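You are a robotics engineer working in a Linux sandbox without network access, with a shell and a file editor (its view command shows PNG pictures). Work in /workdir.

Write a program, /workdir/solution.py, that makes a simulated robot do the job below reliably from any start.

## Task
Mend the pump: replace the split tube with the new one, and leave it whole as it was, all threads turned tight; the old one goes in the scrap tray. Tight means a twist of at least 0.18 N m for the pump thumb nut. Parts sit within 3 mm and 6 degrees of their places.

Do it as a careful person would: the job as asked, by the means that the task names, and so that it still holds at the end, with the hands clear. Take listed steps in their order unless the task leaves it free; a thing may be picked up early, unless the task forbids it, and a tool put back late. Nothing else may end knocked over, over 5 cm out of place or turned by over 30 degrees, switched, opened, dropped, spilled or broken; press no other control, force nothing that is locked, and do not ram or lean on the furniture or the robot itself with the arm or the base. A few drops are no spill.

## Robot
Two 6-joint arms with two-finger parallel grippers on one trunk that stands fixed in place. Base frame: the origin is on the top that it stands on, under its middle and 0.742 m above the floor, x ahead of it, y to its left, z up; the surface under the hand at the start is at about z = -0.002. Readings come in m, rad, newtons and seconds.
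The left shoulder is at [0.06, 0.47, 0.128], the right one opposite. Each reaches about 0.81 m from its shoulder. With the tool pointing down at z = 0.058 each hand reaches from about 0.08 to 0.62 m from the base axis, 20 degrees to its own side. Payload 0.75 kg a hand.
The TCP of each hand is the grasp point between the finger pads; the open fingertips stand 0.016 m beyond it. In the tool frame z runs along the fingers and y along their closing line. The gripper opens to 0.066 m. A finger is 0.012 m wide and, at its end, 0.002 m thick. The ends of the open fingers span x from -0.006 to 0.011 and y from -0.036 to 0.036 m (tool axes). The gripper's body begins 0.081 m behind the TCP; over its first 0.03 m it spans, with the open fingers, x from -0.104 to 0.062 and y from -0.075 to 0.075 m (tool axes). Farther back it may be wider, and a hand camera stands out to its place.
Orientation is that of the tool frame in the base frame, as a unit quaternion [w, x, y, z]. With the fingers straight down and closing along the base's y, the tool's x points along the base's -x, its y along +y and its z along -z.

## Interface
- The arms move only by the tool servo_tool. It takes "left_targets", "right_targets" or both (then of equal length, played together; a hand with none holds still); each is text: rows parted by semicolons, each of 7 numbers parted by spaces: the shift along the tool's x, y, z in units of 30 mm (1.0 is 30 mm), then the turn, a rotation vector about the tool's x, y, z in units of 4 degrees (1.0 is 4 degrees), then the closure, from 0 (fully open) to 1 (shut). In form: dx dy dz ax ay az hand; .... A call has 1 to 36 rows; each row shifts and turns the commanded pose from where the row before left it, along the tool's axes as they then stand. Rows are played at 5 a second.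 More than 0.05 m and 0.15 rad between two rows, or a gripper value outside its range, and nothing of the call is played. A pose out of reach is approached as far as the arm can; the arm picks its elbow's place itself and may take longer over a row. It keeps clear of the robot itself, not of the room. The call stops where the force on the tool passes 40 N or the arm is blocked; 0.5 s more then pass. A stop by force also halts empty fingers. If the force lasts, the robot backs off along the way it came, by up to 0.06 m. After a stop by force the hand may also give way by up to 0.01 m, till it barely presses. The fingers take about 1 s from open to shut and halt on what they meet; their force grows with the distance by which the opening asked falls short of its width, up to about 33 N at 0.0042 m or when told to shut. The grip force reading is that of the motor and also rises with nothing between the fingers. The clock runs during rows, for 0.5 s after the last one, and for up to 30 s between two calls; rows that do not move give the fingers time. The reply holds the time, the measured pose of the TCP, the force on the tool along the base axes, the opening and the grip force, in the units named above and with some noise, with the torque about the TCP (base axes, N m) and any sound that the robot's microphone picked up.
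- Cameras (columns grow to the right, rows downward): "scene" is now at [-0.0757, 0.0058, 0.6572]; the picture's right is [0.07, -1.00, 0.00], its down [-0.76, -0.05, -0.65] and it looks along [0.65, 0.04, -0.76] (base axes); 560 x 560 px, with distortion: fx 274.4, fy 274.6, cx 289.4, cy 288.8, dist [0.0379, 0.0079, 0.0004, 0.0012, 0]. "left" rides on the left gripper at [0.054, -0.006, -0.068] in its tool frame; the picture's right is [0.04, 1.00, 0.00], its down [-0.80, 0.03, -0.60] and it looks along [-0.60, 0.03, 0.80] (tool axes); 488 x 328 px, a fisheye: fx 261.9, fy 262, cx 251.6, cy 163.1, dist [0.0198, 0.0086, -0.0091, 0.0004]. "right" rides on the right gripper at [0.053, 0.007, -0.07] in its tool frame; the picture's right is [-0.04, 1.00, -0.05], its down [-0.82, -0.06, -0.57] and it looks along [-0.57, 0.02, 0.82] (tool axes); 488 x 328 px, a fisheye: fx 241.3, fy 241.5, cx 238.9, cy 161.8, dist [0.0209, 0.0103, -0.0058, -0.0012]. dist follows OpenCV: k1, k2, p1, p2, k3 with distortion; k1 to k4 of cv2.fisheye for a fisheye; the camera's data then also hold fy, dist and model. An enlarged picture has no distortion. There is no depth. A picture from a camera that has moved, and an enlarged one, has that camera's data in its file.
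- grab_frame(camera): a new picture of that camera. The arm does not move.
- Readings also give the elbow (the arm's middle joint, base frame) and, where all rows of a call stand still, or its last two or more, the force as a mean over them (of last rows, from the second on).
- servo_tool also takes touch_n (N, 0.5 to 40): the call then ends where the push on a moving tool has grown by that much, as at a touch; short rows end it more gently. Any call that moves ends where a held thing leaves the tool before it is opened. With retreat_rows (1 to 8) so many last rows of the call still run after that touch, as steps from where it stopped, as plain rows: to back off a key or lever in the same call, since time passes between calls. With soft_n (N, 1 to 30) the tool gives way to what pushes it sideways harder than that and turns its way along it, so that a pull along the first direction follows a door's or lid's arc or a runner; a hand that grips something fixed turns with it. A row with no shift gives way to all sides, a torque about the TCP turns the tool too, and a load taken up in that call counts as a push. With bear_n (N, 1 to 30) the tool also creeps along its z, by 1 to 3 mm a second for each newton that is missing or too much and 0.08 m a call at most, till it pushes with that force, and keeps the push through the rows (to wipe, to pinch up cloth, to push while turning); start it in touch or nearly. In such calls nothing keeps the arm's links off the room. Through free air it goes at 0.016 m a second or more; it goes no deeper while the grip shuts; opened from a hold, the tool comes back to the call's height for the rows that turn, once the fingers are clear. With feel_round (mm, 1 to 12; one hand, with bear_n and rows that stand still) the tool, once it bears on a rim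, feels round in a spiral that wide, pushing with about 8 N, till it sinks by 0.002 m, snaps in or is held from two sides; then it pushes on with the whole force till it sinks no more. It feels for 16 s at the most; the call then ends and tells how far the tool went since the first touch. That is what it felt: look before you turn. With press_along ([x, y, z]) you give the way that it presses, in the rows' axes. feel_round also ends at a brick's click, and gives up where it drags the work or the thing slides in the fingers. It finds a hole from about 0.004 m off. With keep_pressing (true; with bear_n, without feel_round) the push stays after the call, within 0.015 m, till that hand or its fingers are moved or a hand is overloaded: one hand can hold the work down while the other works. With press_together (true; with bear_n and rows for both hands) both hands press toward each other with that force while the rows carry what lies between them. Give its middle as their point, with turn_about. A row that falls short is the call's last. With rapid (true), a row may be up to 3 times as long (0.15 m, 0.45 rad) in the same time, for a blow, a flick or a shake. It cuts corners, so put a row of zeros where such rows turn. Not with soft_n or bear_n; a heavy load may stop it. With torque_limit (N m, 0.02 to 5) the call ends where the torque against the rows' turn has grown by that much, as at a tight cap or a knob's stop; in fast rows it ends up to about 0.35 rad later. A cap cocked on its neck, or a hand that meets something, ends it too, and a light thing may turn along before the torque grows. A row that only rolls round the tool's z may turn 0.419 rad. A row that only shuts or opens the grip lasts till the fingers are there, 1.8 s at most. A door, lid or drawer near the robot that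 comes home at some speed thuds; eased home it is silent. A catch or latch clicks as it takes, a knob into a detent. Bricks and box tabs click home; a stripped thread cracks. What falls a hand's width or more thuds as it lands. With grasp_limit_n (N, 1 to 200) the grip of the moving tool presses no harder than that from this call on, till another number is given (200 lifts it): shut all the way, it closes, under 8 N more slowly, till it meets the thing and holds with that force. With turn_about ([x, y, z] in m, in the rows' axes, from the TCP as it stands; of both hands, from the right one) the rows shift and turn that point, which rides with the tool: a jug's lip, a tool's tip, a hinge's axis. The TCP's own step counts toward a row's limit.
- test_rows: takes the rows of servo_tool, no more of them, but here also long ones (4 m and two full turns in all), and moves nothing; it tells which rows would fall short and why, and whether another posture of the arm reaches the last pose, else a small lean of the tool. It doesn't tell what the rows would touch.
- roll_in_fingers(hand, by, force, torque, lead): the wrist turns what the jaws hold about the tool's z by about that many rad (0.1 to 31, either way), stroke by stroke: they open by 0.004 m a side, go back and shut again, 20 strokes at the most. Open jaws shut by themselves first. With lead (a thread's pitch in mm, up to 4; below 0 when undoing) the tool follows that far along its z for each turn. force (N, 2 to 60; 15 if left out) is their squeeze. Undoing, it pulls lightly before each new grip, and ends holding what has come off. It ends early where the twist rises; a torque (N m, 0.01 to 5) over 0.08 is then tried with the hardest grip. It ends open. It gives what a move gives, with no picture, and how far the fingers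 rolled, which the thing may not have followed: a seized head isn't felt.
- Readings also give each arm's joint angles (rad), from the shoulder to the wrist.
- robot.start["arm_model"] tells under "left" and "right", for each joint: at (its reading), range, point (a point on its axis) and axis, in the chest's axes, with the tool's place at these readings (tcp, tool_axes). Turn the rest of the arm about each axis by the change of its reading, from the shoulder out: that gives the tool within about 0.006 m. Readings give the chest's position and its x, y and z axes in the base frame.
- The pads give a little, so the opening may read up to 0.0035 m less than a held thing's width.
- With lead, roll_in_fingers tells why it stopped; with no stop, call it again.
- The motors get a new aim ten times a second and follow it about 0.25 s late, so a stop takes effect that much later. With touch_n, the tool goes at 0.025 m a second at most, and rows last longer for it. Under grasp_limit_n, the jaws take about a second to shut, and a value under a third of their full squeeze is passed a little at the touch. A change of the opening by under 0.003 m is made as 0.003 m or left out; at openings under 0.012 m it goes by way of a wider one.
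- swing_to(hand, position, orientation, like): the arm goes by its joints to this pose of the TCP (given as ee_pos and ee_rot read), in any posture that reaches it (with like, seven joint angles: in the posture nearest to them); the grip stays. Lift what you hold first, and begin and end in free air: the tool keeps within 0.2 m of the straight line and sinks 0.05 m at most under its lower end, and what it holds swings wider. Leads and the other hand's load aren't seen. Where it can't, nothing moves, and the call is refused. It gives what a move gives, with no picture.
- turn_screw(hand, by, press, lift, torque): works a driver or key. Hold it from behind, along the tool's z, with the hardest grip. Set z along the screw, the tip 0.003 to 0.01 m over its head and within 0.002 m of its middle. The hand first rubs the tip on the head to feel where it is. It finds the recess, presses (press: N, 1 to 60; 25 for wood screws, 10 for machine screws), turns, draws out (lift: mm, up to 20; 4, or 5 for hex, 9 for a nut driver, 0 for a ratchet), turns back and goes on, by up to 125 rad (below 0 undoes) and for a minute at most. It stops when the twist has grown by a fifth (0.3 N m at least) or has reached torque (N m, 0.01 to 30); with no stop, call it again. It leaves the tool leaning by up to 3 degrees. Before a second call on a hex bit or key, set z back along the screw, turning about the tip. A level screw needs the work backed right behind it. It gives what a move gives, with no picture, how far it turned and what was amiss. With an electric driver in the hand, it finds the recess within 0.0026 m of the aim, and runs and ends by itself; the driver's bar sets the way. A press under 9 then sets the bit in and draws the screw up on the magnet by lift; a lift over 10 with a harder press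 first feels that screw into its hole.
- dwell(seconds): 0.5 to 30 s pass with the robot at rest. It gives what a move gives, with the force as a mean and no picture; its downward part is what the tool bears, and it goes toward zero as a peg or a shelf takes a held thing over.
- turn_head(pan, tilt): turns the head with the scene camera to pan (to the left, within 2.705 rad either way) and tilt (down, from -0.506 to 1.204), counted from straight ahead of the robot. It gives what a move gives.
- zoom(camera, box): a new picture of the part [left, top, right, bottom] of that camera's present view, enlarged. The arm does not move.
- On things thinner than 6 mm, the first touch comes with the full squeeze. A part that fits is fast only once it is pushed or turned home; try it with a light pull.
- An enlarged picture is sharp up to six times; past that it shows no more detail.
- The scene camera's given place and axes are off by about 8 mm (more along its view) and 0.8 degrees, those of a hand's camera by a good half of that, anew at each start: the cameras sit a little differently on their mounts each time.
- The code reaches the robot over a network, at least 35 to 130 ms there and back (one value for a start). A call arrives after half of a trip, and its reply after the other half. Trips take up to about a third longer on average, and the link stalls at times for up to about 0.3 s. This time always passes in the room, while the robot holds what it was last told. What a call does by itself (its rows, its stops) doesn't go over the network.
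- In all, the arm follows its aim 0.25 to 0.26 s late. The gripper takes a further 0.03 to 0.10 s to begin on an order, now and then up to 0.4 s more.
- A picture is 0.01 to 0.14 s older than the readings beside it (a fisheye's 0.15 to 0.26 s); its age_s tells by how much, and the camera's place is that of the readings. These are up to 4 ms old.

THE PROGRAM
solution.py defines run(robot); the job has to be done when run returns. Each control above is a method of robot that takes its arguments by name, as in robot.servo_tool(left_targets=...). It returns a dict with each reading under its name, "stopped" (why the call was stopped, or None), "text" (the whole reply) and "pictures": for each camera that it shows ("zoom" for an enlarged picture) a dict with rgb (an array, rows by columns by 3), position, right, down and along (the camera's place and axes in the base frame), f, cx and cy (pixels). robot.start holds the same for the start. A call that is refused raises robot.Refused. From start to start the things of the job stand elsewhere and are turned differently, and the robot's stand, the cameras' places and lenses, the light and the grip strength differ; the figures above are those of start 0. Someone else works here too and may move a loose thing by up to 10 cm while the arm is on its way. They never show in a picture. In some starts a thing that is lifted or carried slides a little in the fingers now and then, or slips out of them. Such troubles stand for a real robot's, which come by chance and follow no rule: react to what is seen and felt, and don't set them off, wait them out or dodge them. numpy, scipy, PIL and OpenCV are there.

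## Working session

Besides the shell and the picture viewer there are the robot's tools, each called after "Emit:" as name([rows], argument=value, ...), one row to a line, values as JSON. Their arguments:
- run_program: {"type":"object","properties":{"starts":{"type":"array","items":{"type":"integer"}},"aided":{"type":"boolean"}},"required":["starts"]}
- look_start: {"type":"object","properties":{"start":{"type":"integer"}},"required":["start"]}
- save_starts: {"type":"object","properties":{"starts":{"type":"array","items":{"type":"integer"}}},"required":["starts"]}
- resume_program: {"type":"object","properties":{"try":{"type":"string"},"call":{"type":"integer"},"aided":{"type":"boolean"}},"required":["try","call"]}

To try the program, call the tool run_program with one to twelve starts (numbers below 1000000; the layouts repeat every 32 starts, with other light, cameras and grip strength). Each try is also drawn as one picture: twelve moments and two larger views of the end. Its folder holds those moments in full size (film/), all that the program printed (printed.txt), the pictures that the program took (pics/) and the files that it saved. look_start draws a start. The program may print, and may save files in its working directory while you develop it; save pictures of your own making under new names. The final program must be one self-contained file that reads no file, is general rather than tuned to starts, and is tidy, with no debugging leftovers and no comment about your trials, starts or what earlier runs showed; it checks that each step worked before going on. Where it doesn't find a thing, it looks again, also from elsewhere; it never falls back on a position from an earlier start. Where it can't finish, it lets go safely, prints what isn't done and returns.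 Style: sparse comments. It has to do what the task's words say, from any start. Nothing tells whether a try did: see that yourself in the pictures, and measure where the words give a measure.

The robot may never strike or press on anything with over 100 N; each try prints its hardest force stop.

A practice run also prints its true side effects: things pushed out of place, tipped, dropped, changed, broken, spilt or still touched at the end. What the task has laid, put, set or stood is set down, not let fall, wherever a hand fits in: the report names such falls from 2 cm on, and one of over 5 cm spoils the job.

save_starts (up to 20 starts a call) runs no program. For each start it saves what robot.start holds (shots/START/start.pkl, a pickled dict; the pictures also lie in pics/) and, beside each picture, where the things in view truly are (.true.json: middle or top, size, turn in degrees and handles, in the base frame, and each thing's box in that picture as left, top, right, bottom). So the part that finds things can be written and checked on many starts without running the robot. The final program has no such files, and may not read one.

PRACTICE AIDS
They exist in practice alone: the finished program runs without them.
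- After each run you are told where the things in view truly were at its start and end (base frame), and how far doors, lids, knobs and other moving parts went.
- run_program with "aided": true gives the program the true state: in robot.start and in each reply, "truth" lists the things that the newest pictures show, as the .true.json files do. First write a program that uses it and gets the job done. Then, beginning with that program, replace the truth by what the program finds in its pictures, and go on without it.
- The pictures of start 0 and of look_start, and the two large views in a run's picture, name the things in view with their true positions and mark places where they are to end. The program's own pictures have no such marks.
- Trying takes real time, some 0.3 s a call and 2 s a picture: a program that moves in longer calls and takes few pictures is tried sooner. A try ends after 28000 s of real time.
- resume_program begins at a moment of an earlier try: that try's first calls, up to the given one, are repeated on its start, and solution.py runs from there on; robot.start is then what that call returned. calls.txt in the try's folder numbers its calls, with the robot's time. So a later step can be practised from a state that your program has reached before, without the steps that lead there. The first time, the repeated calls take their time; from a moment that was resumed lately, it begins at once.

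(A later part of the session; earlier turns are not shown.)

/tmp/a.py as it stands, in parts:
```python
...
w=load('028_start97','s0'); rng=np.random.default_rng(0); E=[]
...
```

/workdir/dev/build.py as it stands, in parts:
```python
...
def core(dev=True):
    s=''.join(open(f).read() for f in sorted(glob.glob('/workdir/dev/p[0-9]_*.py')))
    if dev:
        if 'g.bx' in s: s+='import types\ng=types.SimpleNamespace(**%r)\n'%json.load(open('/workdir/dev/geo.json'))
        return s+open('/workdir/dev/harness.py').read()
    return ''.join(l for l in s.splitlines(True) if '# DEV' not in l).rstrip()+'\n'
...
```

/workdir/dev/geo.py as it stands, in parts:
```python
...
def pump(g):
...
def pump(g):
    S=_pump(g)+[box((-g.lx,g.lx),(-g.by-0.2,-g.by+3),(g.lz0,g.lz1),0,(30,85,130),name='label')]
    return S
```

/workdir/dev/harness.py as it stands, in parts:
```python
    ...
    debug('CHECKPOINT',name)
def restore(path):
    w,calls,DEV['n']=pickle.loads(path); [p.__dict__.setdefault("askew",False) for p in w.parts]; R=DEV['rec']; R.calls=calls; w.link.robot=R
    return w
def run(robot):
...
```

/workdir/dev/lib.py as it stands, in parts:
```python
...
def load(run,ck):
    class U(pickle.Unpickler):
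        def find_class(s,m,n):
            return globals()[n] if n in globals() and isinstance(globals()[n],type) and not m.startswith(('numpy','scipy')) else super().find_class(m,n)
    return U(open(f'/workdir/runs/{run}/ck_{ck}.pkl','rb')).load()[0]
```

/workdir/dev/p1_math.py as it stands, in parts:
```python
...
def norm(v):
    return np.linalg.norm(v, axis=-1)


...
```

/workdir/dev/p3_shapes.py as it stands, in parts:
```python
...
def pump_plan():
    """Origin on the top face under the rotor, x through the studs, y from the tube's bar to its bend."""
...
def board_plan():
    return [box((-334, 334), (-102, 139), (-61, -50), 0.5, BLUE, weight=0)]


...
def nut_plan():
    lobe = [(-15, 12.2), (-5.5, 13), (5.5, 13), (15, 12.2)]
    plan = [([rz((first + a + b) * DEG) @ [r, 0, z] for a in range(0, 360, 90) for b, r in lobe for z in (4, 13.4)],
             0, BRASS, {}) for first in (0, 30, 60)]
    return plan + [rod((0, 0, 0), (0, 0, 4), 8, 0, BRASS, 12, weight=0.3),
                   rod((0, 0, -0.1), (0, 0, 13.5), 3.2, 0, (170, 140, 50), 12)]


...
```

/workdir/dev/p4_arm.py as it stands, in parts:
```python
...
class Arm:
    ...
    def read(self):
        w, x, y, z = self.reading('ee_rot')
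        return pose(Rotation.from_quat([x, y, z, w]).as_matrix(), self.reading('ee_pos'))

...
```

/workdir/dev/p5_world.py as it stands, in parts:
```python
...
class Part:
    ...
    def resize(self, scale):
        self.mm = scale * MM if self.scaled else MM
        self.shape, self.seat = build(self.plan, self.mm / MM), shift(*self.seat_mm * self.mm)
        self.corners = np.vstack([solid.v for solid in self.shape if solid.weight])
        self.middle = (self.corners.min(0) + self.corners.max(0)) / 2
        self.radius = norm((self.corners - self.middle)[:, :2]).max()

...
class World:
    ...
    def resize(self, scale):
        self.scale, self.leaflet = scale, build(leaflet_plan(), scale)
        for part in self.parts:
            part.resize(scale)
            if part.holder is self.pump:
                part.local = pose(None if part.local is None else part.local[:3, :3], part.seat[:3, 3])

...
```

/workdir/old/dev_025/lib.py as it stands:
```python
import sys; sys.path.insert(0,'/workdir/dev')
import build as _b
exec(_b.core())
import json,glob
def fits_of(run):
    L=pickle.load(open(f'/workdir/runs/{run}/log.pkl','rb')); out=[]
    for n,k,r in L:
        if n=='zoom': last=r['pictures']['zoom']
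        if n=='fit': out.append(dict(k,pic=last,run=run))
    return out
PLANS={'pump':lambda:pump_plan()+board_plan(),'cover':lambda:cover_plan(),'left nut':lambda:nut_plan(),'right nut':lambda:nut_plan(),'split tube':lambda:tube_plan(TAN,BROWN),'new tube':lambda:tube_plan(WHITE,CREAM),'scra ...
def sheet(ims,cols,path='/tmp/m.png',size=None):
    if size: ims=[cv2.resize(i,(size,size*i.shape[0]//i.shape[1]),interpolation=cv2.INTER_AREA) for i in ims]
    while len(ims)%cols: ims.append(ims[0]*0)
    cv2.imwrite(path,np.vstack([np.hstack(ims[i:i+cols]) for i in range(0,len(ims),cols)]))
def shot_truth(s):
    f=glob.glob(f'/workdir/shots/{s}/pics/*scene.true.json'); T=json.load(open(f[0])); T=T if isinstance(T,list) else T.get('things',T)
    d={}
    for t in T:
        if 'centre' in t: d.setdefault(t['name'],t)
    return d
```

```bash
cd /workdir; cat dev/p5_world.py
```

```text
# ---------------------------------------------------------------- what is where

class Part:
    """A thing with a shape. Its holder is an arm, the pump, the tray or nothing."""

    period, scaled, good = 2 * np.pi, True, 0.52

    def __init__(self, name, plan, holder=None, seat=(0, 0, 0)):
        self.name, self.plan, self.holder, self.seat_mm = name, plan, holder, np.array(seat)
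        self.local, self.expected, self.askew = None, np.eye(4), False

    def resize(self, scale):
        self.mm = scale * MM if self.scaled else MM
        self.shape, self.seat = build(self.plan, self.mm / MM), shift(*self.seat_mm * self.mm)
        self.corners = np.vstack([solid.v for solid in self.shape if solid.weight])
        self.middle = (self.corners.min(0) + self.corners.max(0)) / 2
        self.radius = norm((self.corners - self.middle)[:, :2]).max()

    def pose(self):
        return self.holder.pose() @ self.local if self.holder else self.local

    def put(self, holder, T=None):
        T = self.pose() if T is None else T
        self.holder, self.local, self.askew = holder, inv(holder.pose()) @ T if holder else T, False

    def forget(self):
        if self.local is not None:
            self.expected, self.holder, self.local = self.pose() @ shift(*self.middle), None, None

    def standing(self, spot, yaw):
        return pose(rz(yaw), spot) @ shift(*-self.middle[:2])

    def ways_to_stand(self, spot):
        turns = np.arange(0, self.period - 0.01, 10 * DEG) - self.period / 2
        return [self.standing(spot, yaw_of(self.expected) + turn) for turn in turns]


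class Pump(Part):
    good = 0.42


class Tray(Part):
    period, scaled = np.pi, False


class Piece(Part):
    """A part that is handled. In mm: where it is gripped, its width there, the lift that frees it."""

    turns, leans = np.arange(0, 360, 30), (0, -5, 5, -10, 10, -15, 15, -20, 20)
    lead_in = lean_on = (0, 0)
    tilts, perches = (0, 15, 30), (23.5,)

    def grasp(self, turn, lean):
        at = pose(rz(turn * DEG) @ DOWN @ rotv([0, lean * DEG, 0]), np.array(self.grip) * self.mm)
        return at @ shift(z=4 * MM - TIP)

    def opening(self):
        return self.width * self.mm + 0.018

    def ways_to_fall(self, spot):
        turns = [turn for turn in np.arange(-4, 5) * 10 * DEG if abs(turn) < self.period / 2]
        tilts = [rotv(tilt * rz(way)[0]) for tilt in np.array(self.tilts) * DEG
                 for way in np.linspace(0, 2 * np.pi, 1 + int(23 * np.sin(tilt)), endpoint=False)]
        poses = [pose(tilt @ rz(yaw_of(self.expected) + turn)) @ shift(*-self.middle) for tilt in tilts for turn in turns]
        return [shift(*spot) @ shift(z=-apply(T, self.corners)[:, 2].min()) @ T for T in poses]


class Nut(Piece):
    period, leans, tilts = np.pi / 6, (0, -20, 20, -65, 65, -90, 90, -143, 143), (0, 30, 60, 90, 150, 180)
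    grip, width, free, home = (0, 0, 8), 26, 15.5, 8.5


class Cover(Piece):
    period = np.pi
    grip, width, free, home = (0, 0, 11.5), 22, 20, 1.5


class Tube(Piece):
    turns, lead_in, lean_on, perches, good = (0, 180), (0, -1), (0, 2), (5, 22), 0.46
    grip, width, free, home = (0, -52.7, 24.3), 6, 19.3, 1.8


class Head:
    def __init__(self, link):
        self.side, self.lens = 'scene', link.last['pictures']['scene']
        self.place, self.fix = camera_pose(self.lens), np.zeros(6)
        self.mount = np.eye(4)

    def pose(self):
        return nudged(self.place, self.fix)

    def camera(self):
        return self.pose()


class Sight:
    """The result of one fit, which counts once it is accepted."""

    def __init__(self, eye, fix, places, score, scores):
        self.eye, self.fix, self.places, self.score, self.scores = eye, fix, places, score, scores

    def accept(self):
        self.eye.fix = self.fix
        for part, local in self.places.items():
            part.local = local


class World:
    TILE = 0.14
    SWAY = spread(1.5, 1.5, 0.4, 0.4)

    def __init__(self, robot):
        self.link = Link(robot)
        self.head, self.left, self.right = Head(self.link), Arm(self.link, 'left'), Arm(self.link, 'right')
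        self.arms = [self.left, self.right]
        self.pump = Pump('pump', pump_plan() + board_plan())
        self.cover = Cover('cover', cover_plan(), self.pump, (0, 0, 18.6))
        self.nuts = [Nut(name, nut_plan(), self.pump, (x, 0, 23)) for name, x in (('left nut', -STUD), ('right nut', STUD))]
        self.old = Tube('split tube', tube_plan(TAN, BROWN), self.pump)
        self.new = Tube('new tube', tube_plan(WHITE, CREAM))
        self.tray = Tray('scrap tray', tray_plan())
        self.parts = [self.pump, self.tray, self.cover, *self.nuts, self.old, self.new]
        self.resize(1.03)

    def resize(self, scale):
        self.scale, self.leaflet = scale, build(leaflet_plan(), scale)
        for part in self.parts:
            part.resize(scale)
            if part.holder is self.pump:
                part.local = pose(None if part.local is None else part.local[:3, :3], part.seat[:3, 3])

    def known(self):
        lost = [part for part in self.parts if part.local is None]
        return [part for part in self.parts if part not in lost and part.holder not in lost]

    def held_by(self, holder):
        return [part for part in self.parts if part.holder is holder]

    def from_seat(self, part):
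        return inv(self.pump.pose() @ part.seat) @ part.pose()

    def height(self, part):
        return self.from_seat(part)[2, 3]

    def inset(self, part, solid, point):
        """How far a point lies inside the outline of a slab of that part."""
        P = apply(inv(part.pose()), point)[..., :2]
        return np.minimum(P - solid.v.min(0)[:2], solid.v.max(0)[:2] - P).min(-1)

    def ground(self, xy):
        """The point there on the tray's floor, the board or the table."""
        point, board = np.r_[xy[:2], 0], self.pump.shape[-1]
        for part, slab in ((self.tray, self.tray.shape[0]), (self.pump, board)):
            if part.local is not None and self.inset(part, slab, point) > 0:
                return point + [0, 0, part.pose()[2, 3] + slab.v[:, 2].max() + slab.r]
        table = board.v[:, 2].min() - board.r
        return point + [0, 0, -table if self.pump.local is None else self.pump.pose()[2, 3] + table]

    def room(self, points, without):
        """At least how far each point is from the head's post, the leaflet and the other parts."""
        room = norm(points[..., :2]) - 0.045
        things = [(part.pose(), part.shape) for part in self.known() if part is not without]
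        for T, shape in things + [(self.pump.pose(), self.leaflet)]:
            P = apply(inv(T), points)
            for solid in shape:
                near = norm(P - solid.centre) - solid.reach < room
                if solid.weight and near.any():
                    room[near] = np.minimum(room[near], (P[near] @ solid.n.T + solid.d).max(1))
        return room

    def zoom(self, eye, points, margin=0.05):
        """An enlarged picture that shows these points as far as the camera does."""
        P = apply(inv(eye.camera()), points)
        xy = np.clip(P[:, :2] / np.maximum(P[:, 2:], 0.01), [-1.1, -0.7], [1.1, 0.7])
        low, high = xy.min(0) - margin, xy.max(0) + margin
        mid, half = (low + high) / 2, np.clip((high - low) / 2, 0.05, 0.8)
        c = lens_pixels(eye.lens, mid + half * np.array([[-1, -1], [-1, 1], [1, -1], [1, 1]]))
        height, width = eye.lens['rgb'].shape[:2]
        frame = np.clip([c[:2, 0].max(), c[::2, 1].max(), c[2:, 0].min(), c[1::2, 1].min()], 0, [width, height] * 2)
        return View(self.link('zoom', camera=eye.side, box=[int(round(v)) for v in frame])['pictures']['zoom'])

    def picture(self, eye, parts, margin=0.05):
        return self.zoom(eye, np.vstack([apply(part.pose(), part.corners) for part in parts]), margin)

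    def measure(self, eye, view, loose, sway=None, also=(), **search):
        """Fit the loose parts (each with its spread) and the camera (with its sway) to a picture."""
        parts = self.known()
        shapes = [part.shape for part in parts] + [build(fingers_plan(arm.gap())) for arm in self.arms]
        rest = {other: other.pose() for other in self.arms}
        bare = nudged(eye.pose(), -eye.fix)
        fix, sway = (eye.fix, np.zeros(6)) if sway is None else (np.zeros(6), sway)
        sigma = np.array([sway, *loose.values()])

        def locals_of(x):
            moves = (x.reshape(-1, 6) * sigma)[1:]
            pivots = [shift(*(inv(p.local)[:3, 3] if p.holder in self.arms else p.middle)) for p in loose]
            return {part: part.local @ at @ twist(d) @ inv(at) for part, d, at in zip(loose, moves, pivots)}

        def place(x):
            moved, frames = locals_of(x), {**rest, None: np.eye(4), eye: nudged(bare, fix + x[:6] * sway)}
            for part in parts:
                frames[part] = frames[part.holder] @ moved.get(part, part.local)
            to_camera = inv(frames[eye] @ eye.mount)
            return [to_camera @ frames[thing] for thing in parts + self.arms]

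        wanted = {part: parts.index(part) for part in (*loose, *also)}
        try:
            x, edges = fit(view, shapes, place, list(wanted.values()), sigma.size, **search)
        except Trouble:
            return Sight(eye, eye.fix, {}, 0, dict.fromkeys(loose, 0))
        scores = {part: edges.score([wanted[part]] + [wanted[p] for p in also if p.holder is part]) for part in loose}
        strain = 0.02 * max(np.abs(x[:6]).max() - 3, 0)
        sight = Sight(eye, fix + x[:6] * sway, locals_of(x), edges.score() - strain, scores)
        debug_fit(self, sight, edges, place(x), x.reshape(-1, 6) * sigma)  # DEV
        return sight

    def refind(self, eye, view, part, doubt, least=0):
        """Fit one part, and what sits on it, from farther off; gives the score, or zero if the fit is not adopted."""
        first, sights = part.local, []
        round_part, sway = isinstance(part, Nut), spread(0, 8 if eye is self.head else 2, 0, 0)
        for turn in (0, part.period / 2) if round_part else (0,):
            part.local = first @ pose(rz(turn))
            sights.append(self.measure(eye, view, {part: doubt}, sway, self.held_by(part), search=70,
                                       turns=(0,) if round_part else np.arange(-3, 4) * 3 * DEG,
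                                       growths=(0.94, 1, 1.06)))
        part.local = first
        best = max(sights, key=lambda sight: sight.score)
        if best.score <= (least or part.good):
            return 0
        best.accept()
        return best.score

    def look_at(self, eye, part, doubt):
        """Measure a part by itself; tells whether it was seen."""
        distance = norm(apply(part.pose(), part.middle) - eye.camera()[:3, 3])
        view = self.picture(eye, [part], 0.025 / distance)
        sight = self.measure(eye, view, {part: doubt}, self.SWAY)
        if sight.score < 0.7 and self.refind(eye, view, part, 2 * doubt, max(sight.score, part.good)):
            return True
        if sight.score > part.good:
            sight.accept()
        return sight.score > part.good

    def look_at_pump(self, arm, part, doubt):
        """Measure a part against the pump in one picture; tells whether both were seen."""
        others = [other for other in self.held_by(self.pump) if other is not part]
        view = self.picture(arm, [self.pump, part, *others])
        for again in (False, True):
            loose = {self.pump: spread(0.8, 0, 0, 0.5), part: doubt}
            sight = max((self.measure(arm, view, loose, self.SWAY, others, steady=steady) for steady in (6, 0)),
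                        key=lambda sight: sight.score + sight.scores[part])
            poor = [thing for thing in (self.pump, part) if sight.scores[thing] < thing.good + 0.04 - 0.14 * again]
            if not poor:
                sight.accept()
                return True
            for thing in () if again else poor:
                self.refind(arm, view, thing, spread(6, 0, 0, 3) if thing is self.pump else 3 * doubt)
        return False

    def guesses(self, eye, part, spot, ways, within):
        """For each way the part may lie around a spot, its best score in a picture and its pose there; best first."""
        group, eye.fix, found = [part] + self.held_by(part), np.zeros(6), []
        square = np.array([[-1, -1, 0], [-1, 1, 0], [1, -1, 0], [1, 1, 0]])
        view, camera = self.zoom(eye, spot + square * (within + part.radius), 0.7 * within), eye.camera()
        others = [other for other in self.known() if other not in group]
        shapes = [member.shape for member in group]
        for other in others:
            shapes.append([solid for solid in other.shape if apply(other.pose(), solid.v)[:, 2].max() < spot[2] + MM])
            if type(other) is type(part):
                view.blank(apply(inv(camera) @ other.pose(), other.corners))
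        reach = 1.2 * within * view.f / apply(inv(camera), spot)[2]
        for T in ways(spot):
            part.put(None, T)
            poses = [inv(camera) @ thing.pose() for thing in group + others]
            edges = Edges(view, shapes, poses, range(len(group)), 6)
            score, moved = edges.slide(poses, reach)
            a, b = (camera[:3, :3] @ view.rays(uv.mean(0)) for uv in (edges.project(poses)[0], moved))
            drop = max(apply(T, part.middle)[2], spot[2]) - camera[2, 3]
            found.append((score, shift(*drop * (b / b[2] - a / a[2])) @ T))
        return sorted(found, key=lambda guess: -guess[0])

    def search(self, eye, part, spot, least=0, askew=False):
        """Look for a part around a spot, and adopt a pose that scores over `least`; gives its score or zero."""
        best, tried, size = (0, part.local, part.askew), [], part.radius / MM
        ways, doubt = part.ways_to_stand, spread(15, 0, 0, 8)
        if askew:
            ways, doubt = part.ways_to_fall, spread(size / 8, size / 8, 10, 8)
        try:
            guesses = self.guesses(eye, part, spot, ways, self.TILE / 2)
            if askew and isinstance(part, Nut):
                guesses = self.guesses(eye, part, np.r_[apply(guesses[0][1], part.middle)[:2], spot[2]], ways, 0.018)
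        except Trouble:
            guesses = []
        debug('search', part.name, askew, spot * 1e3, [(round(float(s), 2), round(yaw_of(T) / DEG), round(tilt_of(T) / DEG)) for s, T in guesses[:5]])  # DEV
        for score, T in guesses:
            if score < max(0.15, 0.7 * guesses[0][0]) or best[0] > 0.8 or len(tried) == (6 if askew else 3):
                break
            if any(norm(miss(T, other) / spread(30, 30, 25, 35)) < 1 for other in tried):
                continue
            tried.append(T)
            part.local, middle = None, apply(T, part.middle)
            sightline = middle + np.outer(np.arange(30), unit(eye.camera()[:3, 3] - middle)) * 4 * MM
            if part is self.pump or self.room(sightline, part).min() > 0:
                part.local = T if askew else part.standing(self.ground(middle), yaw_of(T))
                score = self.refind(eye, self.picture(eye, [part]), part, doubt, max(best[0], least))
                if score:
                    best = score, part.local, askew
        score, part.local, part.askew = best
        return score

    def tiles(self, near):
        spots = [np.array([x, y]) * self.TILE + [0.11, 0] for x in range(4) for y in range(-3, 4)]
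        return [near] + sorted(spots, key=lambda spot: norm(spot - near))

    def calibrate_mount(self, arm):
        """Find the hand camera's true place from the open fingers in its picture."""
        tips = [(x, y, z) for x in (-0.02, 0.015) for y in (-0.04, 0.04) for z in (-0.01, 0.025)]
        view = self.zoom(arm, apply(arm.pose(), tips))
        sigma = spread(2.5, 5, 0.25, 0.25)
        x, edges = fit(view, [build(fingers_plan(arm.gap()))], lambda x: [inv(arm.told_mount @ twist(x * sigma))],
                       [0], 6, search=40, growths=(0.88, 0.94, 1, 1.06, 1.12))
        debug('mount', arm.side, edges.score(), x * sigma / spread(1, 1, 1, 1))  # DEV
        if edges.score() > 0.6:
            arm.mount = arm.told_mount @ twist(x * sigma)
        return edges.score() > 0.6

    def calibrate(self, sights):
        """Joint offsets, the pump's place and the parts' size from several views of the pump."""
        first, sigma = self.pump.local, np.r_[np.array([1, 0.7, 0.7, 3, 2, 4]) * DEG, [2 * MM] * 3]
        errors = {self.left: slice(5, 14), self.right: slice(14, 23), self.head: slice(23, 29)}

        def adopt(x):
            self.pump.local = nudged(first, np.r_[x[:3] * 0.03, 0, 0, x[3] * 0.1])
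            self.head.place = camera_pose(self.head.lens) @ twist(x[errors[self.head]] * spread(5, 9, 0.5, 0.5))
            for arm in self.arms:
                arm.offsets, arm.base[:3] = np.split(x[errors[arm]] * sigma, [6])
            return 1.03 + 0.04 * x[4]

        def residuals(x):
            scale, out = adopt(x), [x]
            for eye, q, T in sights:
                seen = self.pump.local @ pose(T[:3, :3], T[:3, 3] * scale)
                if eye is self.head:
                    pump = self.head.place @ inv(seen) @ self.pump.local
                    out.append(miss(pump, self.pump.local) / spread(1.5, 1.5, 0.5, 0.2))
                else:
                    out.append(miss(seen @ inv(eye.mount), eye.pose(q)) / spread(0.6, 0.6, 0.3, 0.2))
            return np.concatenate(out)

        for eye in errors:
            eye.fix = np.zeros(6)
        solution = least_squares(residuals, np.zeros(29), loss='soft_l1', max_nfev=30, ftol=1e-4)
        self.resize(adopt(solution.x))
        debug('calibrated', self.scale, self.left.offsets / DEG, self.right.offsets / DEG, self.pump.local[:3, 3] * 1e3, 'res', np.abs(solution.fun[29:]).reshape(-1, 6).max(1))  # DEV
```

```bash
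cd /workdir; cat dev/p6_handling.py
```

```text
# ---------------------------------------------------------------- taking and placing

class Handling(World):
    def __init__(self, robot):
        super().__init__(robot)
        self.out = list(self.arms)

    def clear(self, but=None):
        """Park the hands, out of each other's way and out of the head's view."""
        for arm in [arm for arm in self.out if arm is not but]:
            self.cross(arm, arm.facing([0.27, arm.sign * 0.34, 0.22]))
            self.out.remove(arm)

    def cross(self, arm, goal, **options):
        """Go to the goal over the top of the pump."""
        top = 0.11 if self.pump.local is None else self.pump.pose()[2, 3] + self.pump.corners[:, 2].max()
        points = np.vstack([(0, 0, TIP)] + [apply(part.local, part.corners) for part in self.held_by(arm)])
        ends = [(T, top + 0.022 - apply(T, points)[:, 2].min()) for T in (arm.pose(), goal)]
        arm.go(*[shift(z=lift) @ T for T, lift in ends if lift > 0], goal, **options)

    def travel(self, arm, goal):
        self.clear(but=arm)
        self.out = [arm]
        self.cross(arm, goal, rest=2)

    def find(self, part):
        """Search with the head's camera, first where the part may have fallen, then with those of the hands."""
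        self.clear()
        part.forget()
        tiles = self.tiles(part.expected[:2, 3])
        score = self.search(self.head, part, self.ground(tiles[0]))
        if isinstance(part, Nut) or isinstance(part, Piece) and score < 0.75:
            on_pump = [np.r_[tiles[0], self.pump.pose()[2, 3] + perch * part.mm] for perch in part.perches]
            for spot in [self.ground(tiles[0])] + on_pump:
                score = self.search(self.head, part, spot, max(score + 0.02, 0.4), askew=True) or score
        for tile in tiles[1:]:
            if score < part.good:
                score = self.search(self.head, part, self.ground(tile)) or score
        if score:
            return
        for tile in tiles:
            arm = self.left if tile[1] > 0 else self.right
            post = arm.facing([*tile, 0.19]) @ shift(0.07)
            if 0.3 < arm.posture(post)[0] < 0.58 and norm(post[:2, 3]) > 0.16 and tile[0] < 0.4:
                self.travel(arm, post)
                if self.search(arm, part, self.ground(tile)):
                    return
        raise Trouble(f'the {part.name} was not found')

    def at_pump(self, part):
        return norm((inv(self.pump.pose()) @ part.pose())[:2, 3] - part.seat[:2, 3]) < 0.025

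    def sees(self, arm, part):
        """Measure a part with a hand's camera."""
        held = part.holder is arm
        if held and not self.holds(arm, part):
            raise Trouble(f'the {part.name} slipped out')
        if part.holder is self.pump:
            doubt = spread(0.4, 1, 0.3, 0.5)
        elif held:
            doubt = spread(0.8, 0.8, 1.2, 1.2)
        else:
            doubt = spread(5, 5, 3, 3) if part.askew else spread(5, 0.2, 0.2, 2.5)
        if isinstance(part, Nut):
            doubt[5] = 8 * DEG
        return (self.look_at_pump if self.at_pump(part) else self.look_at)(arm, part, doubt)

    def see(self, arm, part):
        if not self.sees(arm, part):
            raise Trouble(f'the {part.name} is not where it was')

    def holds(self, arm, part):
        return -0.004 < arm.gap() - part.width * part.mm < 0.003

    def pinch(self, arm, part, force=None):
        """Grip hard, or with a set force and jaws that stop short, so that they cannot shoot the part out."""
        arm.grip(part.width * part.mm - 0.006 if force else 0, grasp_limit_n=force or 200)
        if not self.holds(arm, part):
            raise Trouble(f'the grip missed the {part.name}')

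    def efforts(self, part, places, grasps):
        """How awkward each grasp is, by place, arm and grasp; infinite where it cannot be had."""
        tools, result = np.array(places)[:, None] @ np.array(grasps), []
        lean = np.arccos(np.clip(-tools[..., 2, 2], -1, 1))
        hand, board = hand_points(part.opening()), self.ground(self.pump.pose()[:3, 3])[2]
        for arm in self.arms:
            stretch, turn, bend = arm.posture(shift(z=0.035) @ tools)
            ok = (stretch > 0.22) & (stretch < 0.592) & (np.abs(turn) < 2.8) & (bend > 0.3) & (bend < 2.1) & (lean < 0.87)
            points = (tools[ok][:, :3, :3] @ hand.T + tools[ok][:, :3, 3:]).transpose(0, 2, 1)
            room = np.minimum(self.room(points, part), np.where(hand[:, 2] < -0.01, points[..., 2] - board, 1))
            cost = np.where(ok, 3 * (stretch / 0.59) ** 20 + (turn / 2) ** 2 + lean / 0.15, np.inf)
            cost[ok] += np.where(room < -MM, np.inf, np.maximum(1 - room / 0.012, 0) ** 2).sum(1)
            result.append(cost)
        return np.stack(result, 1)

    def free_places(self, part):
        """Poses in which the part can stand clear of everything, and what it costs that they are far or cramped."""
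        grid = np.mgrid[0.02:0.42:0.015, -0.285:0.29:0.015].reshape(2, -1).T
        turns = (0,) if isinstance(part, Cover) else np.arange(8) * np.pi / 4
        places = np.array([part.standing(spot, yaw_of(self.pump.pose()) + turn)
                           for spot in map(self.ground, grid[norm(grid) > 0.18]) for turn in turns])
        low, high = part.corners.min(0), part.corners.max(0)
        footprint = np.mgrid[low[0]:high[0]:5j, low[1]:high[1]:5j, 0.006:1:1j].reshape(3, -1).T
        points = np.array([apply(T, footprint) for T in places])
        inset = self.inset(self.pump, self.pump.shape[-1], points)
        ok = (inset > 0.01).all(1) | (inset < -0.015).all(1)
        ok &= (apply(inv(self.pump.pose()), points)[..., 1] < 0.09).all(1) & (np.abs(points[..., 1]) < 0.31).all(1)
        places, room = places[ok], self.room(points[ok], part).min(1)
        costs = norm(places[:, :3, 3] - part.pose()[:3, 3]) / 0.05 + np.maximum(0.027 - room, 0) / MM
        best = [k for k in np.argsort(costs) if room[k] > 0.015][:80 * len(turns)]
        if not best:
            raise Trouble(f'there is no room for the {part.name}')
        return places[best], costs[best]

    def fetch(self, part, places, costs=0, upright=False):
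        """Get the part into a hand that can take it to one of the places; gives that place's index."""
        costs = np.reshape(costs, (-1, 1, 1))
        if part.holder in self.arms:
            total = (costs + self.efforts(part, places, [inv(part.local)]))[:, self.arms.index(part.holder), 0]
            if np.isfinite(total.min()):
                return total.argmin()
            raise Trouble(f'the {part.name} cannot get there in this grasp')
        grasps = [part.grasp(turn, lean) for turn in part.turns for lean in part.leans]
        first, last = self.efforts(part, [part.pose()], grasps), costs + self.efforts(part, places, grasps)
        last[..., [upright and grasp[2, 2] > -0.999 for grasp in grasps]] = np.inf
        if not np.isfinite(first + last).any():
            stops, detours = self.free_places(part)
            between = self.efforts(part, stops, grasps)
            onward = (between + last.min(0)).min((1, 2)) + detours
            if not np.isfinite((first + between).min((1, 2)) + onward).any():
                raise Trouble(f'the {part.name} is out of reach')
            self.set_down(part, stops[self.fetch(part, stops, onward)])
            return self.fetch(part, places, costs, upright)
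        place, side, grasp = np.unravel_index((first + last).argmin(), last.shape)
        debug('plan', part.name, self.arms[side].side, 'cost', (first + last).min(), 'grasp', grasp, 'to', places[place][:3, 3] * 1e3)  # DEV
        self.take(self.arms[side], part, grasps[grasp])
        self.lift(part)
        return place

    def take(self, arm, part, grasp):
        way = (part.pose() @ grasp)[:3, 2] if part.askew else DOWN[2]

        def back(height):
            return shift(*height * way / way[2])

        arm.closure = 1 - part.opening() / FULL_GAP
        self.travel(arm, back(0.04) @ part.pose() @ grasp)
        self.see(arm, part)
        goal = part.pose() @ grasp
        arm.go(back(arm.height() - goal[2, 3]) @ goal, back(0.017) @ goal, step=0.008, dither=True)
        self.see(arm, part)
        goal = part.pose() @ grasp
        arm.settle(back(arm.height() - goal[2, 3]) @ goal, spread(2.5, 5, 3, 3), tries=3)
        arm.go(back(goal[2, 3] - arm.height()) @ arm.pose(arm.aim), step=0.008, dither=True)
        debug('came down', miss(goal @ shift(z=TIP), arm.pose() @ shift(z=TIP)) / spread(1, 1, 1, 1))  # DEV
        arm.close_in(goal, spread(1.2, 1.5, 3, 2))
        self.pinch(arm, part)
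        debug('took', part.name, arm.gap(), arm.reading('grasp_force'), miss(goal, arm.pose()) / spread(1, 1, 1, 1))  # DEV
        part.put(arm)

    def lift(self, part):
        arm, seated = part.holder, self.at_pump(part)
        arm.bear(-0.011)
        for _ in range(3):
            arm.rise(max((part.free + 8) * part.mm - self.height(part), 0.01) if seated else 0.02, step=0.005)
            self.see(arm, part)
            if not seated or self.height(part) > (part.free + 1) * part.mm:
                return
            arm.wiggle(0.02)
            if self.height(part) < part.free * part.mm / 2:
                break
        raise Trouble(f'the {part.name} does not come off')

    def release(self, part, holder=None):
        arm = part.holder
        arm.bear(-0.003)
        part.put(holder)
        arm.grip(part.opening())
        arm.bear(-0.012)
        arm.rise(0.025)

    def set_down(self, part, place):
        arm = part.holder
        self.travel(arm, shift(z=0.03) @ place @ inv(part.local))
        self.touch_down(part, place, 0.006 if self.sees(arm, part) else 0.025)

    def touch_down(self, part, place, margin=0.006):
        arm = part.holder
        arm.go(shift(z=margin) @ place @ inv(part.local), step=0.01)
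        if arm.lower(margin + 0.025):
            raise Trouble(f'the {part.name} found nothing to stand on')
        debug('touched', part.name, (part.pose() - place)[:3, 3] * 1e3)  # DEV
        self.release(part)
        if tilt_of(place) > 0.1 or not self.sees(arm, part):
            self.find(part)

    def put_aside(self, part):
        places, costs = self.free_places(part)
        self.set_down(part, places[self.fetch(part, places, costs)])

    def stand_up(self, nut):
        """Set a toppled nut down at a slant, so that it tips from its head to its rim, or from there to its collar."""
        for _ in range(4):
            tilt = tilt_of(nut.pose()) / DEG
            if tilt < 45:
                return
            slant = pose(rotv([0, (106 if tilt > 135 else 49) * DEG, 0]))
            slant[2, 3] = -apply(slant, nut.corners)[:, 2].min()
            places, costs = self.free_places(nut)
            places = [place @ slant @ pose(rz(turn * DEG)) for place in places[::3] for turn in nut.turns]
            self.set_down(nut, places[self.fetch(nut, places, np.repeat(costs[::3], len(nut.turns)))])
        raise Trouble(f'the {nut.name} does not stand up')

    def over_seat(self, part, height, offset):
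        """The tool's pose that holds the part over its seat, and the point of the part that matters."""
        turn = np.round(yaw_of(self.from_seat(part)) / part.period) * part.period
        goal = self.pump.pose() @ part.seat @ pose(rz(turn), (*offset, height)) @ inv(part.local)
        return goal, apply(part.local, np.r_[part.grip[:2], 0] * part.mm)

    def align(self, part, height, offset):
        arm = part.holder
        allowed = spread(0.5, 2, 1.5, 15 if isinstance(part, Nut) else 0.35)
        for attempt in range(4):
            self.see(arm, part)
            goal, point = self.over_seat(part, height, offset)
            if not attempt:
                arm.go(shift(z=0.01) @ goal, shift(z=-2 * MM) @ goal, step=0.005, dither=True)
            elif arm.settle(goal, allowed, point):
                break

    def feel_in(self, part, offset):
        """Lower the part, and where it catches work it toward its seat; tells whether it got home."""
        arm, mm = part.holder, part.mm
        for _ in range(5):
            if arm.lower(self.height(part) - (part.free - 4) * mm, 0.002, straight=False):
                arm.lower(self.height(part) + 0.005)
            self.see(arm, part)
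            debug('inserted', part.name, untwist(self.from_seat(part)) / spread(1, 1, 1, 1))  # DEV
            height = self.height(part)
            if height < part.home * mm:
                return True
            inside = height < (part.free - 4) * mm
            goal, point = self.over_seat(part, height, np.array(part.lean_on) * mm if inside else offset)
            arm.bear(0.002)
            arm.wiggle(0.015, arm.trim(miss(goal @ shift(*point), arm.pose() @ shift(*point)), point, 0.7))
        return False

    def insert(self, part):
        arm, mm = part.holder, part.mm
        for attempt in range(6):
            offset = np.array(part.lead_in) * mm + 0.45 * MM * np.sqrt(attempt) * rz(2.4 * attempt)[:2, 0]
            self.align(part, (part.free + 3.5) * mm, offset)
            debug('aligned', part.name, untwist(self.from_seat(part)) / spread(1, 1, 1, 1))  # DEV
            if self.feel_in(part, offset):
                return
            arm.bear(-0.013)
            arm.rise((part.free + 20) * mm - self.height(part))
        raise Trouble(f'the {part.name} does not go into its place')

    def install(self, part):
        turns = np.arange(12) * part.period if isinstance(part, Nut) else (0,)
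        places = [self.pump.pose() @ part.seat @ pose(rz(turn)) for turn in turns]
        place = places[self.fetch(part, places, upright=isinstance(part, Nut))]
        self.travel(part.holder, shift(z=(part.free + 18) * part.mm) @ place @ inv(part.local))
        checkpoint(self, 'over_' + part.name)  # DEV
        self.insert(part)
```

```bash
cd /workdir; cat dev/p7_job.py; cat dev/fall_test.py; cat dev/plan_test.py; cat dev/t10.py
```

```text
# ---------------------------------------------------------------- the job

class Repair(Handling):
    STROKE = 2.85
    TIGHT = 0.225
    WRIST_FRICTION = 0.11

    def survey(self):
        """Find the pump, and learn from it how the arms and cameras truly stand."""
        self.pump.expected = shift(0.26)
        self.find(self.pump)
        sights = []

        def sight(eye, sway, **search):
            nuts = {nut: spread(0.1, 0.7, 0, 8) for nut in self.nuts}
            seen = self.measure(eye, self.picture(eye, [self.pump]), nuts, sway, [self.pump, self.cover, self.old],
                                search=100, growths=(0.94, 1, 1.06), **search)
            if seen.score > self.pump.good:
                seen.accept()
                T = inv(self.pump.pose()) @ eye.camera()
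                sights.append((eye, None if eye is self.head else eye.joints(), pose(T[:3, :3], T[:3, 3] / self.scale)))
                self.calibrate(sights)
            return seen.score > self.pump.good

        sight(self.head, spread(5, 9, 0.5, 0.5))
        for arm in self.arms:
            count, mounted, middle = 0, self.calibrate_mount(arm), self.pump.pose()[:3, 3]
            for turn, back, up, out in ((0, 55, 130, 0), (0.8, 20, 95, 20), (-0.8, 20, 95, 20), (0, 130, 90, 0)):
                over = apply(arm.facing(middle), np.array([out, 0, -up]) * MM)
                self.travel(arm, arm.facing(over, turn) @ shift(back * MM))
                mounted = mounted or self.calibrate_mount(arm)
                count += sight(arm, spread(8, 8, 4, 5), turns=np.arange(-3, 4) * 3 * DEG)
            if count < 3:
                raise Trouble(f'the {arm.side} camera does not make out the pump')
        for part, x in ((self.new, -0.17), (self.tray, 0.23)):
            part.expected = self.pump.pose() @ shift(x)
            self.find(part)

    def on_nut(self, arm, nut, turn):
        """The tool's pose for turning a nut on its stud, with the fingertips clear of the cover."""
        height = 4.5 * MM + 0.75 * max(self.height(nut), 0)
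        return arm.facing(apply(self.pump.pose() @ nut.seat, (0, 0, height + TIP)), turn)

    def nearer(self, part):
        return min(self.arms, key=lambda arm: norm(arm.chain.shoulder - part.pose()[:3, 3]))

    def grip_nut(self, nut):
        arm = self.nearer(nut)
        self.take(arm, nut, inv(nut.pose()) @ self.on_nut(arm, nut, 0))
        return arm

    def regrip(self, arm, nut, turn, force=None):
        """Take hold anew with the wrist at that turn; a hard grip goes deeper, and to the middle of the pads."""
        def goal():
            return self.on_nut(arm, nut, arm.turned()) @ (shift() if force else shift(-MM, 0, MM))

        def too_low(by):
            return arm.height() < self.on_nut(arm, nut, 0)[2, 3] - by * MM

        def centre():
            arm.close_in(goal(), spread(1, 1.2, 3, 30))

        arm.grip(nut.width * nut.mm + 0.008)
        self.see(arm, nut)
        if too_low(2.2):
            centre()
        caught = too_low(3.2) or arm.roll_to(turn, torque_limit=0.1)
        if not caught:
            centre()
        if caught or too_low(3.2):
            raise Trouble('the fingers do not get clear of the cover')
        self.pinch(arm, nut, force)
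        debug('regrip', arm.gap() * 1e3, arm.reading('grasp_force'), 'height', self.height(nut) * 1e3, 'in tool', (inv(arm.pose()) @ nut.pose())[:3, 3] * 1e3, 'tips', (arm.height() - TIP - (self.pump.pose() @ nut.seat)[2, 3]) * 1e3)  # DEV

    def comes_free(self, arm, nut):
        """Try a nut with a light pull."""
        rest, hand = self.height(nut), arm.height()
        nut.put(arm)
        for pull in (0.011, 0.014, 0.017, 0.02):
            if arm.height() < hand + 0.006:
                arm.bear(-pull)
        self.see(arm, nut)
        debug('lifted', self.height(nut) * 1e3, 'lag', arm.lag() * 1e3)  # DEV
        if self.height(nut) > rest + 1.5 * MM:
            return True
        arm.lower(arm.height() - hand, straight=False)
        nut.put(self.pump)
        self.see(arm, nut)
        return False

    def loosen(self, arm, nut):
        """Begin slowly, as a jerk throws a tight nut out of the jaws."""
        for _ in range(3):
            arm.roll(-0.45, 0.025)
            debug('loosened', arm.torque())  # DEV
            if arm.torque() > -0.22:
                return
            self.regrip(arm, nut, 0)

    def unscrew(self, nut):
        arm = self.grip_nut(nut)
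        nut.put(self.pump)
        self.loosen(arm, nut)
        for _ in range(16):
            before = self.height(nut)
            arm.roll_to(-self.STROKE, grasp_limit_n=12)
            self.see(arm, nut)
            height = self.height(nut)
            debug('height', height * 1e3); truth('pump thumb nut')  # DEV
            if (height > 7.5 * MM or 4 * MM < height < before + 0.35 * MM) and self.comes_free(arm, nut):
                self.pinch(arm, nut)
                return self.lift(nut)
            self.regrip(arm, nut, self.STROKE, 12)
        raise Trouble(f'the {nut.name} does not come off')

    def tighten(self, arm, nut):
        """Turn in short strokes from fresh grips till the nut bears the full twist twice; tells whether it does."""
        borne = 0
        for attempt in range(6):
            self.regrip(arm, nut, arm.rolled() if attempt else -0.5)
            stopped = arm.roll(0.28, 0.012, torque_limit=self.TIGHT - 0.006 * attempt)
            arm.roll(0.04, 0.02)
            borne += arm.torque() > self.TIGHT + self.WRIST_FRICTION + (-0.03 if stopped else 0.05)
            debug('tighten', arm.torque()); truth('pump thumb nut')  # DEV
            if borne == 2:
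                return True
        return False

    def screw_down(self, arm, nut):
        def high():
            return self.height(nut) > 3.2 * MM

        for _ in range(18):
            starting = self.height(nut) > 4.5 * MM
            if starting:
                arm.bear(0.004)
            stiff = arm.roll_to(self.STROKE, 0.4 if high() else 0.08, torque_limit=0.07) or arm.torque() > 0.3
            debug('stroke', stiff, arm.turned(), 'twist', arm.torque(), 'lag', arm.lag() * 1e3); truth('pump thumb nut')  # DEV
            if stiff and high():
                arm.roll_to(-self.STROKE, 0.2)
            elif stiff and self.tighten(arm, nut):
                return
            if starting:
                arm.bear(-0.003)
            self.regrip(arm, nut, -self.STROKE, 25)
            if not high():
                self.pinch(arm, nut)
        raise Trouble(f'the {nut.name} does not get tight')

    def take_off(self, part):
        if isinstance(part, Nut) and part.holder is self.pump:
            self.unscrew(part)
        self.put_aside(part)

    def in_tray(self, part):
        return (self.inset(self.tray, self.tray.shape[0], apply(part.pose(), part.corners)) > 0).all()

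    def scrap(self, tube):
        def places():
            return [tube.standing(self.ground(self.tray.pose()[:3, 3]), yaw_of(self.tray.pose()) + turn)
                    for turn in np.arange(4) * np.pi / 2]

        if tube.holder is None and self.in_tray(tube):
            return tube.put(self.tray)
        choice = self.fetch(tube, places())
        arm = tube.holder
        self.travel(arm, shift(z=0.05) @ places()[choice] @ inv(tube.local))
        self.see(arm, tube)
        self.see(arm, self.tray)
        arm.go(shift(z=0.035) @ places()[choice] @ inv(tube.local))
        self.touch_down(tube, places()[choice])
        if not self.in_tray(tube):
            raise Trouble(f'the {tube.name} missed the tray')
        tube.put(self.tray)

    def leave_seated(self, part):
        arm = part.holder
        self.release(part, self.pump)
        self.see(arm, part)
        T = self.from_seat(part)
        debug('seated', part.name, untwist(T) / spread(1, 1, 1, 1))  # DEV
        if norm(T[:3, 3]) > 2.7 * MM or tilt_of(T) > 4 * DEG:
            raise Trouble(f'the {part.name} does not sit right')

    def put_in(self, part):
        self.install(part)
        self.leave_seated(part)

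    def put_on_nut(self, nut):
        if nut.holder is self.pump:
            arm = self.grip_nut(nut)
        else:
            self.install(nut)
            arm = nut.holder
            arm.relax()
        nut.put(self.pump)
        checkpoint(self, 'on_' + nut.name)  # DEV
        self.screw_down(arm, nut)
        nut.put(arm)
        self.leave_seated(nut)

    def let_go(self):
        """Free the hands: what they carry is set down, what is at its seat stays there."""
        for arm in self.out:
            for part in self.held_by(arm):
                if not self.holds(arm, part):
                    part.put(None)
                elif self.at_pump(part) and self.height(part) < (part.free - 3) * part.mm:
                    self.release(part, self.pump)
                else:
                    self.put_aside(part)
            arm.grip(max(arm.gap() + 0.01, 0.02))
        self.clear()

    def on_seat(self, part):
        """Look whether a part is on its seat."""
        last = part.pose()
        turn = np.round(yaw_of(self.from_seat(part)) / part.period) * part.period
        height = np.clip(self.height(part), 0, part.home * part.mm - 2 * MM)
        part.put(self.pump, self.pump.pose() @ part.seat @ pose(rz(turn), (0, 0, height)))
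        arm = self.nearer(part)
        self.travel(arm, arm.facing(apply(part.pose(), (0, 0, 0.08))) @ shift(0.03))
        try:
            self.see(arm, part)
            if norm(self.from_seat(part)[:2, 3]) < 2.5 * MM and self.height(part) < (part.free - 3) * part.mm:
                return True
        except Trouble:
            pass
        part.put(None, last)
        return False

    def take_stock(self, handled):
        """Find out anew where everything is."""
        pump, self.head.fix = self.pump, np.zeros(6)
        if pump.local is None or not self.refind(self.head, self.picture(self.head, [pump]), pump, spread(10, 0, 0, 4)):
            self.find(pump)
        if handled.local is None or not (self.at_pump(handled) and self.on_seat(handled)):
            handled.forget()
        self.clear()
        for part in self.held_by(None)[1:]:
            if part.local is not None and not self.look_at(self.head, part, spread(4, 0, 0, 3)):
                part.forget()
        for part in self.parts:
            if part.local is None:
                self.find(part)
        for nut in self.nuts:
            self.stand_up(nut)

    def persist(self, step, *part):
        """Do a step, starting it anew after a setback; tells whether it got done."""
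        for attempt in range(6 if part else 2):
            try:
                if attempt and part:
                    self.let_go()
                    self.take_stock(*part)
                    compare(self)  # DEV
                step(*part)
                return True
            except (Trouble, ValueError) as trouble:
                print(f'Setback: {trouble}.')
                checkpoint(self, 'trouble%d' % DEV['rec'].calls)  # DEV
        return False

    def steps(self):
        return [*[(self.take_off, part, 'taken off') for part in (*self.nuts, self.cover)],
                (self.scrap, self.old, 'laid in the scrap tray'),
                *[(self.put_in, part, 'fitted') for part in (self.new, self.cover)],
                *[(self.put_on_nut, nut, 'screwed on tight') for nut in self.nuts]]


def run(robot):
    repair = Repair(robot)
    going = repair.persist(repair.survey)
    for step, part, state in repair.steps():
        going = going and repair.persist(step, part)
        print(f'The {part.name} is {state}.' if going else f'Not done: the {part.name} is not {state}.')
    if not repair.persist(repair.let_go):
        print('Not done: the hands are not clear.')
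exec(open('/workdir/dev/lib.py').read())
import re,os,time
from multiprocessing import Pool
def cases(pat):
    out=[]
    for f in sorted(glob.glob(f'/workdir/runs/{pat}*/debug.txt')):
        run=f.split('/')[-2]; cache=f'/tmp/fall_{run}.pkl'
        if not os.path.exists(cache):
            L=open(f).read().split('\n'); log=[x for x in pickle.load(open(f'/workdir/runs/{run}/log.pkl','rb')) if x[0]!='fit']; cs=[]
            off=int(re.match(r'\[(\d+)',[l for l in L if 'real time' in l][0]).group(1))-len(log)+1
            for i,l in enumerate(L):
                if ' DROP ' in l:
                    name=l.split('DROP ')[1].split(' at')[0]; ck=next(m for m in L[i:] if 'CHECKPOINT trouble' in m).split()[-1]; n=int(ck[7:])-off; pics=[]; tr=None
                    for nm,k,r in log[n:]:
                        if nm=='zoom' and k['camera']=='scene': pics.append(r['pictures']['zoom'])
                        if nm=='servo_tool' and len(pics)>2: break
                        tr=[t for t in r.get('truth',[]) if t['name']==TRUE[name]] or tr
                    cs.append((run,ck,name,pics,tr))
            pickle.dump(cs,open(cache,'wb'))
        out+=pickle.load(open(cache,'rb'))
    return out
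class Off(Repair):
    def clear(s,but=None): pass
    def travel(s,*a): raise Trouble('hands')
    def tiles(s,n): return World.tiles(s,n)[:1]
    def zoom(s,eye,points,margin=0.05):
        P=apply(inv(eye.camera()),points); xy=np.clip(P[:,:2]/P[:,2:],[-1.1,-.7],[1.1,.7]); lo,hi=xy.min(0)-margin,xy.max(0)+margin
        C=camera_pose(eye.lens); R=C[:3,:3]; f=560/(hi-lo).max(); c=279.5-f*(lo+hi)/2
        K=np.array([[f,0,c[0]],[0,f,c[1]],[0,0,1]]); im=np.full((560,560,3),120,np.uint8)
        for p in sorted(s.pics,key=lambda p:p['f']):
            Hm=np.array([[p['f'],0,p['cx']],[0,p['f'],p['cy']],[0,0,1]])@camera_pose(p)[:3,:3].T@R@np.linalg.inv(K)
            src=cv2.GaussianBlur(p['rgb'],(0,0),.4*p['f']/f) if p['f']>1.3*f else p['rgb']
            cv2.warpPerspective(src,Hm,(560,560),im,cv2.INTER_LINEAR|cv2.WARP_INVERSE_MAP,cv2.BORDER_TRANSPARENT)
        return View(dict(rgb=im,f=f,cx=c[0],cy=c[1],right=R[:,0],down=R[:,1],along=R[:,2],position=C[:3,3]))

_df=debug_fit
def debug_fit(w,sight,edges,poses,d):
    _df(w,sight,edges,poses,d); DEV['all'].append((sight.score,edges,poses))
def one(c):
    run,ck,name,pics,tr=c; w=load(run,ck); w.__class__=Off; w.pics=pics; DEV['all']=[]
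    for a in w.arms: a.base[2]+=1
    p=[q for q in w.parts if q.name==name][0]; p.put(None); w.head.fix=np.zeros(6); t=time.process_time()
    w.refind(w.head,w.picture(w.head,[w.pump]),w.pump,spread(10,0,0,4)); DEV['all']=[]
    try:
        w.find(p); m=apply(p.pose(),p.middle); T=min(tr,key=lambda t:norm(m-t['centre'])); r=f"{p.askew} err {np.round((m-T['centre'])*1e3)} yaw {yaw_of(p.pose())/DEG:.0f}/{T['yaw']:.0f} tilt {tilt_of(p.pose())/DEG:.0f}/{T['tilt']}"
    except Trouble: r='NOT FOUND'
    A=sorted(DEV['all'],key=lambda a:-a[0]); im=overlay(*A[0][1:],k=1) if A else np.zeros((560,560,3),np.uint8)
    cv2.putText(im,f'{run} {name}',(5,25),0,.8,(255,0,255),2)
    return f"{run[9:]} {name}: {r} scores {[round(float(a[0]),2) for a in A[:4]]} cpu {time.process_time()-t:.0f}",im
if __name__=='__main__':
    C=[c for p in sys.argv[1].split(',') for c in cases(p) if c[4]]; pick=[int(a) for a in sys.argv[2:] if a.isdigit()] or [i for i,c in enumerate(C) if 'all' in sys.argv or max(t['tilt'] for t in c[4])>0]
    if 'v' not in sys.argv:
        def debug(*a): pass
    res=Pool(2).map(one,[C[i] for i in pick],1) if len(pick)>1 else [one(C[pick[0]])]
    for i,(r,_) in zip(pick,res): print(i,r)
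    sheet([im for _,im in res],min(4,len(res)),size=400 if len(res)>3 else None)
exec(open('/workdir/dev/lib.py').read())
import copy,collections,os,time
from multiprocessing import Pool
def debug(*a): pass
class Dry(Repair):
    def take(s,arm,part,grasp): s.takes+=1; s.at[part]=part.pose(); assert s.takes<8
    def lift(s,part): pass
    def set_down(s,part,place): part.put(None,place)
    def dry_install(s,part):
        turns = np.arange(12) * part.period if isinstance(part, Nut) else (0,)
        s.fetch(part,[s.pump.pose() @ part.seat @ pose(rz(turn)) for turn in turns],upright=isinstance(part,Nut)); part.put(s.pump,s.pump.pose()@part.seat)
def moved(w,p,rng):
    for _ in range(200):
        a=rng.uniform(0,6.3); d=rng.uniform(.04,.1)
        c=apply(p.pose(),p.middle)+[d*np.cos(a),d*np.sin(a),0]
        T=p.standing(w.ground(c),yaw_of(p.pose())+rng.normal()*.1)
        pts=apply(T,p.corners); z=[w.ground(q)[2] for q in pts[::7]]
        if np.ptp(z)<1e-3 and abs(z[0]-p.pose()[2,3])<.008 and w.room(pts+[0,0,.003],p).min()>0.008: return T
def one(run):
    rng=np.random.default_rng(1); w=load(run,"s0"); w.__class__=Dry; [setattr(p,"askew",False) for p in w.parts]; w.at={}; out=[]
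    for p in (*w.nuts,w.cover): w.takes=0; w.put_aside(p)
    w.old.put(w.tray,w.old.standing(w.ground(w.tray.pose()[:3,3]),0))
    for k in (6,2,3,4):
        for trial in range(25 if k in(6,2) else 8):
            v=copy.deepcopy(w); p=v.parts[k]; v.takes=0
            T=moved(v,p,rng) if trial else p.pose()
            if T is None: continue
            p.put(None,T); t=time.process_time()
            try: v.dry_install(p); r=v.takes
            except (Trouble,AssertionError) as e: r=str(e)
            out.append((run,p.name,r,np.round(apply(T,p.middle)[:2]*1e3),round(yaw_of(T)/DEG),round(time.process_time()-t,1)))
        w.parts[k].put(w.pump,w.pump.pose()@w.parts[k].seat)
    return out
runs={}
for f in sorted(glob.glob('/workdir/runs/02[3-9]_*/ck_s0.pkl')):
    r=f.split('/')[-2]; runs[int(r.split('start')[1])%32]=r
res=sum(Pool(os.cpu_count()).map(one,list(runs.values())),[])
print(len(runs),sorted(collections.Counter((r[1],str(r[2])) for r in res).items()),'max cpu',max(r[5] for r in res))
for r in res:
    if isinstance(r[2],str): print(r)
def trial(R):
    w=Repair(R); ok=w.persist(w.survey); compare(w); checkpoint(w,'s0')
    for k,(step,part,_) in enumerate(w.steps()):
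        if ok: debug('STEP',step.__name__,part.name); ok=w.persist(step,part); checkpoint(w,f's{k+1}')
    w.persist(w.let_go); debug('ALL DONE' if ok else 'GAVE UP')
```

```bash
cd /workdir; export OMP_NUM_THREADS=1
python3 - <<'E'
s=open('dev/lib.py').read()
s=s.replace("    return U(open(f'/workdir/runs/{run}/ck_{ck}.pkl','rb')).load()[0]","    return refresh(U(open(f'/workdir/runs/{run}/ck_{ck}.pkl','rb')).load()[0])")
open('dev/lib.py','w').write(s)
s=open('dev/harness.py').read()
s=s.replace("def restore(path):","""def refresh(w):
    for a in w.arms: a.chain.lengths=norm(np.diff(a.chain.point[[1,2,4]],axis=0))
    for p in w.parts: p.__dict__.setdefault('askew',False)
    w.pump.plan=pump_plan()+board_plan()
    for n in w.nuts: n.plan=nut_plan()
    for p in (w.pump,*w.nuts): p.resize(w.scale)
    return w
def restore(path):""").replace("R.calls=calls; w.link.robot=R\n    return w","R.calls=calls; w.link.robot=R\n    return refresh(w)")
open('dev/harness.py','w').write(s)
E
time python3 /tmp/a.py
```

```text
188 [0.006 0.004] [0.001 0.001] [0.306 0.3  ]
19 hole [0.884 0.915 0.898 0.87 ]
r [0.909 0.922 0.92  0.875 0.869] h [0.877 0.92  0.906 0.909]
18 hole [0.909 0.956 0.963 0.905]
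8 hole [0.695 0.762 0.773 0.795]
real	0m49.834s
user	0m47.266s
sys	0m2.557s
```

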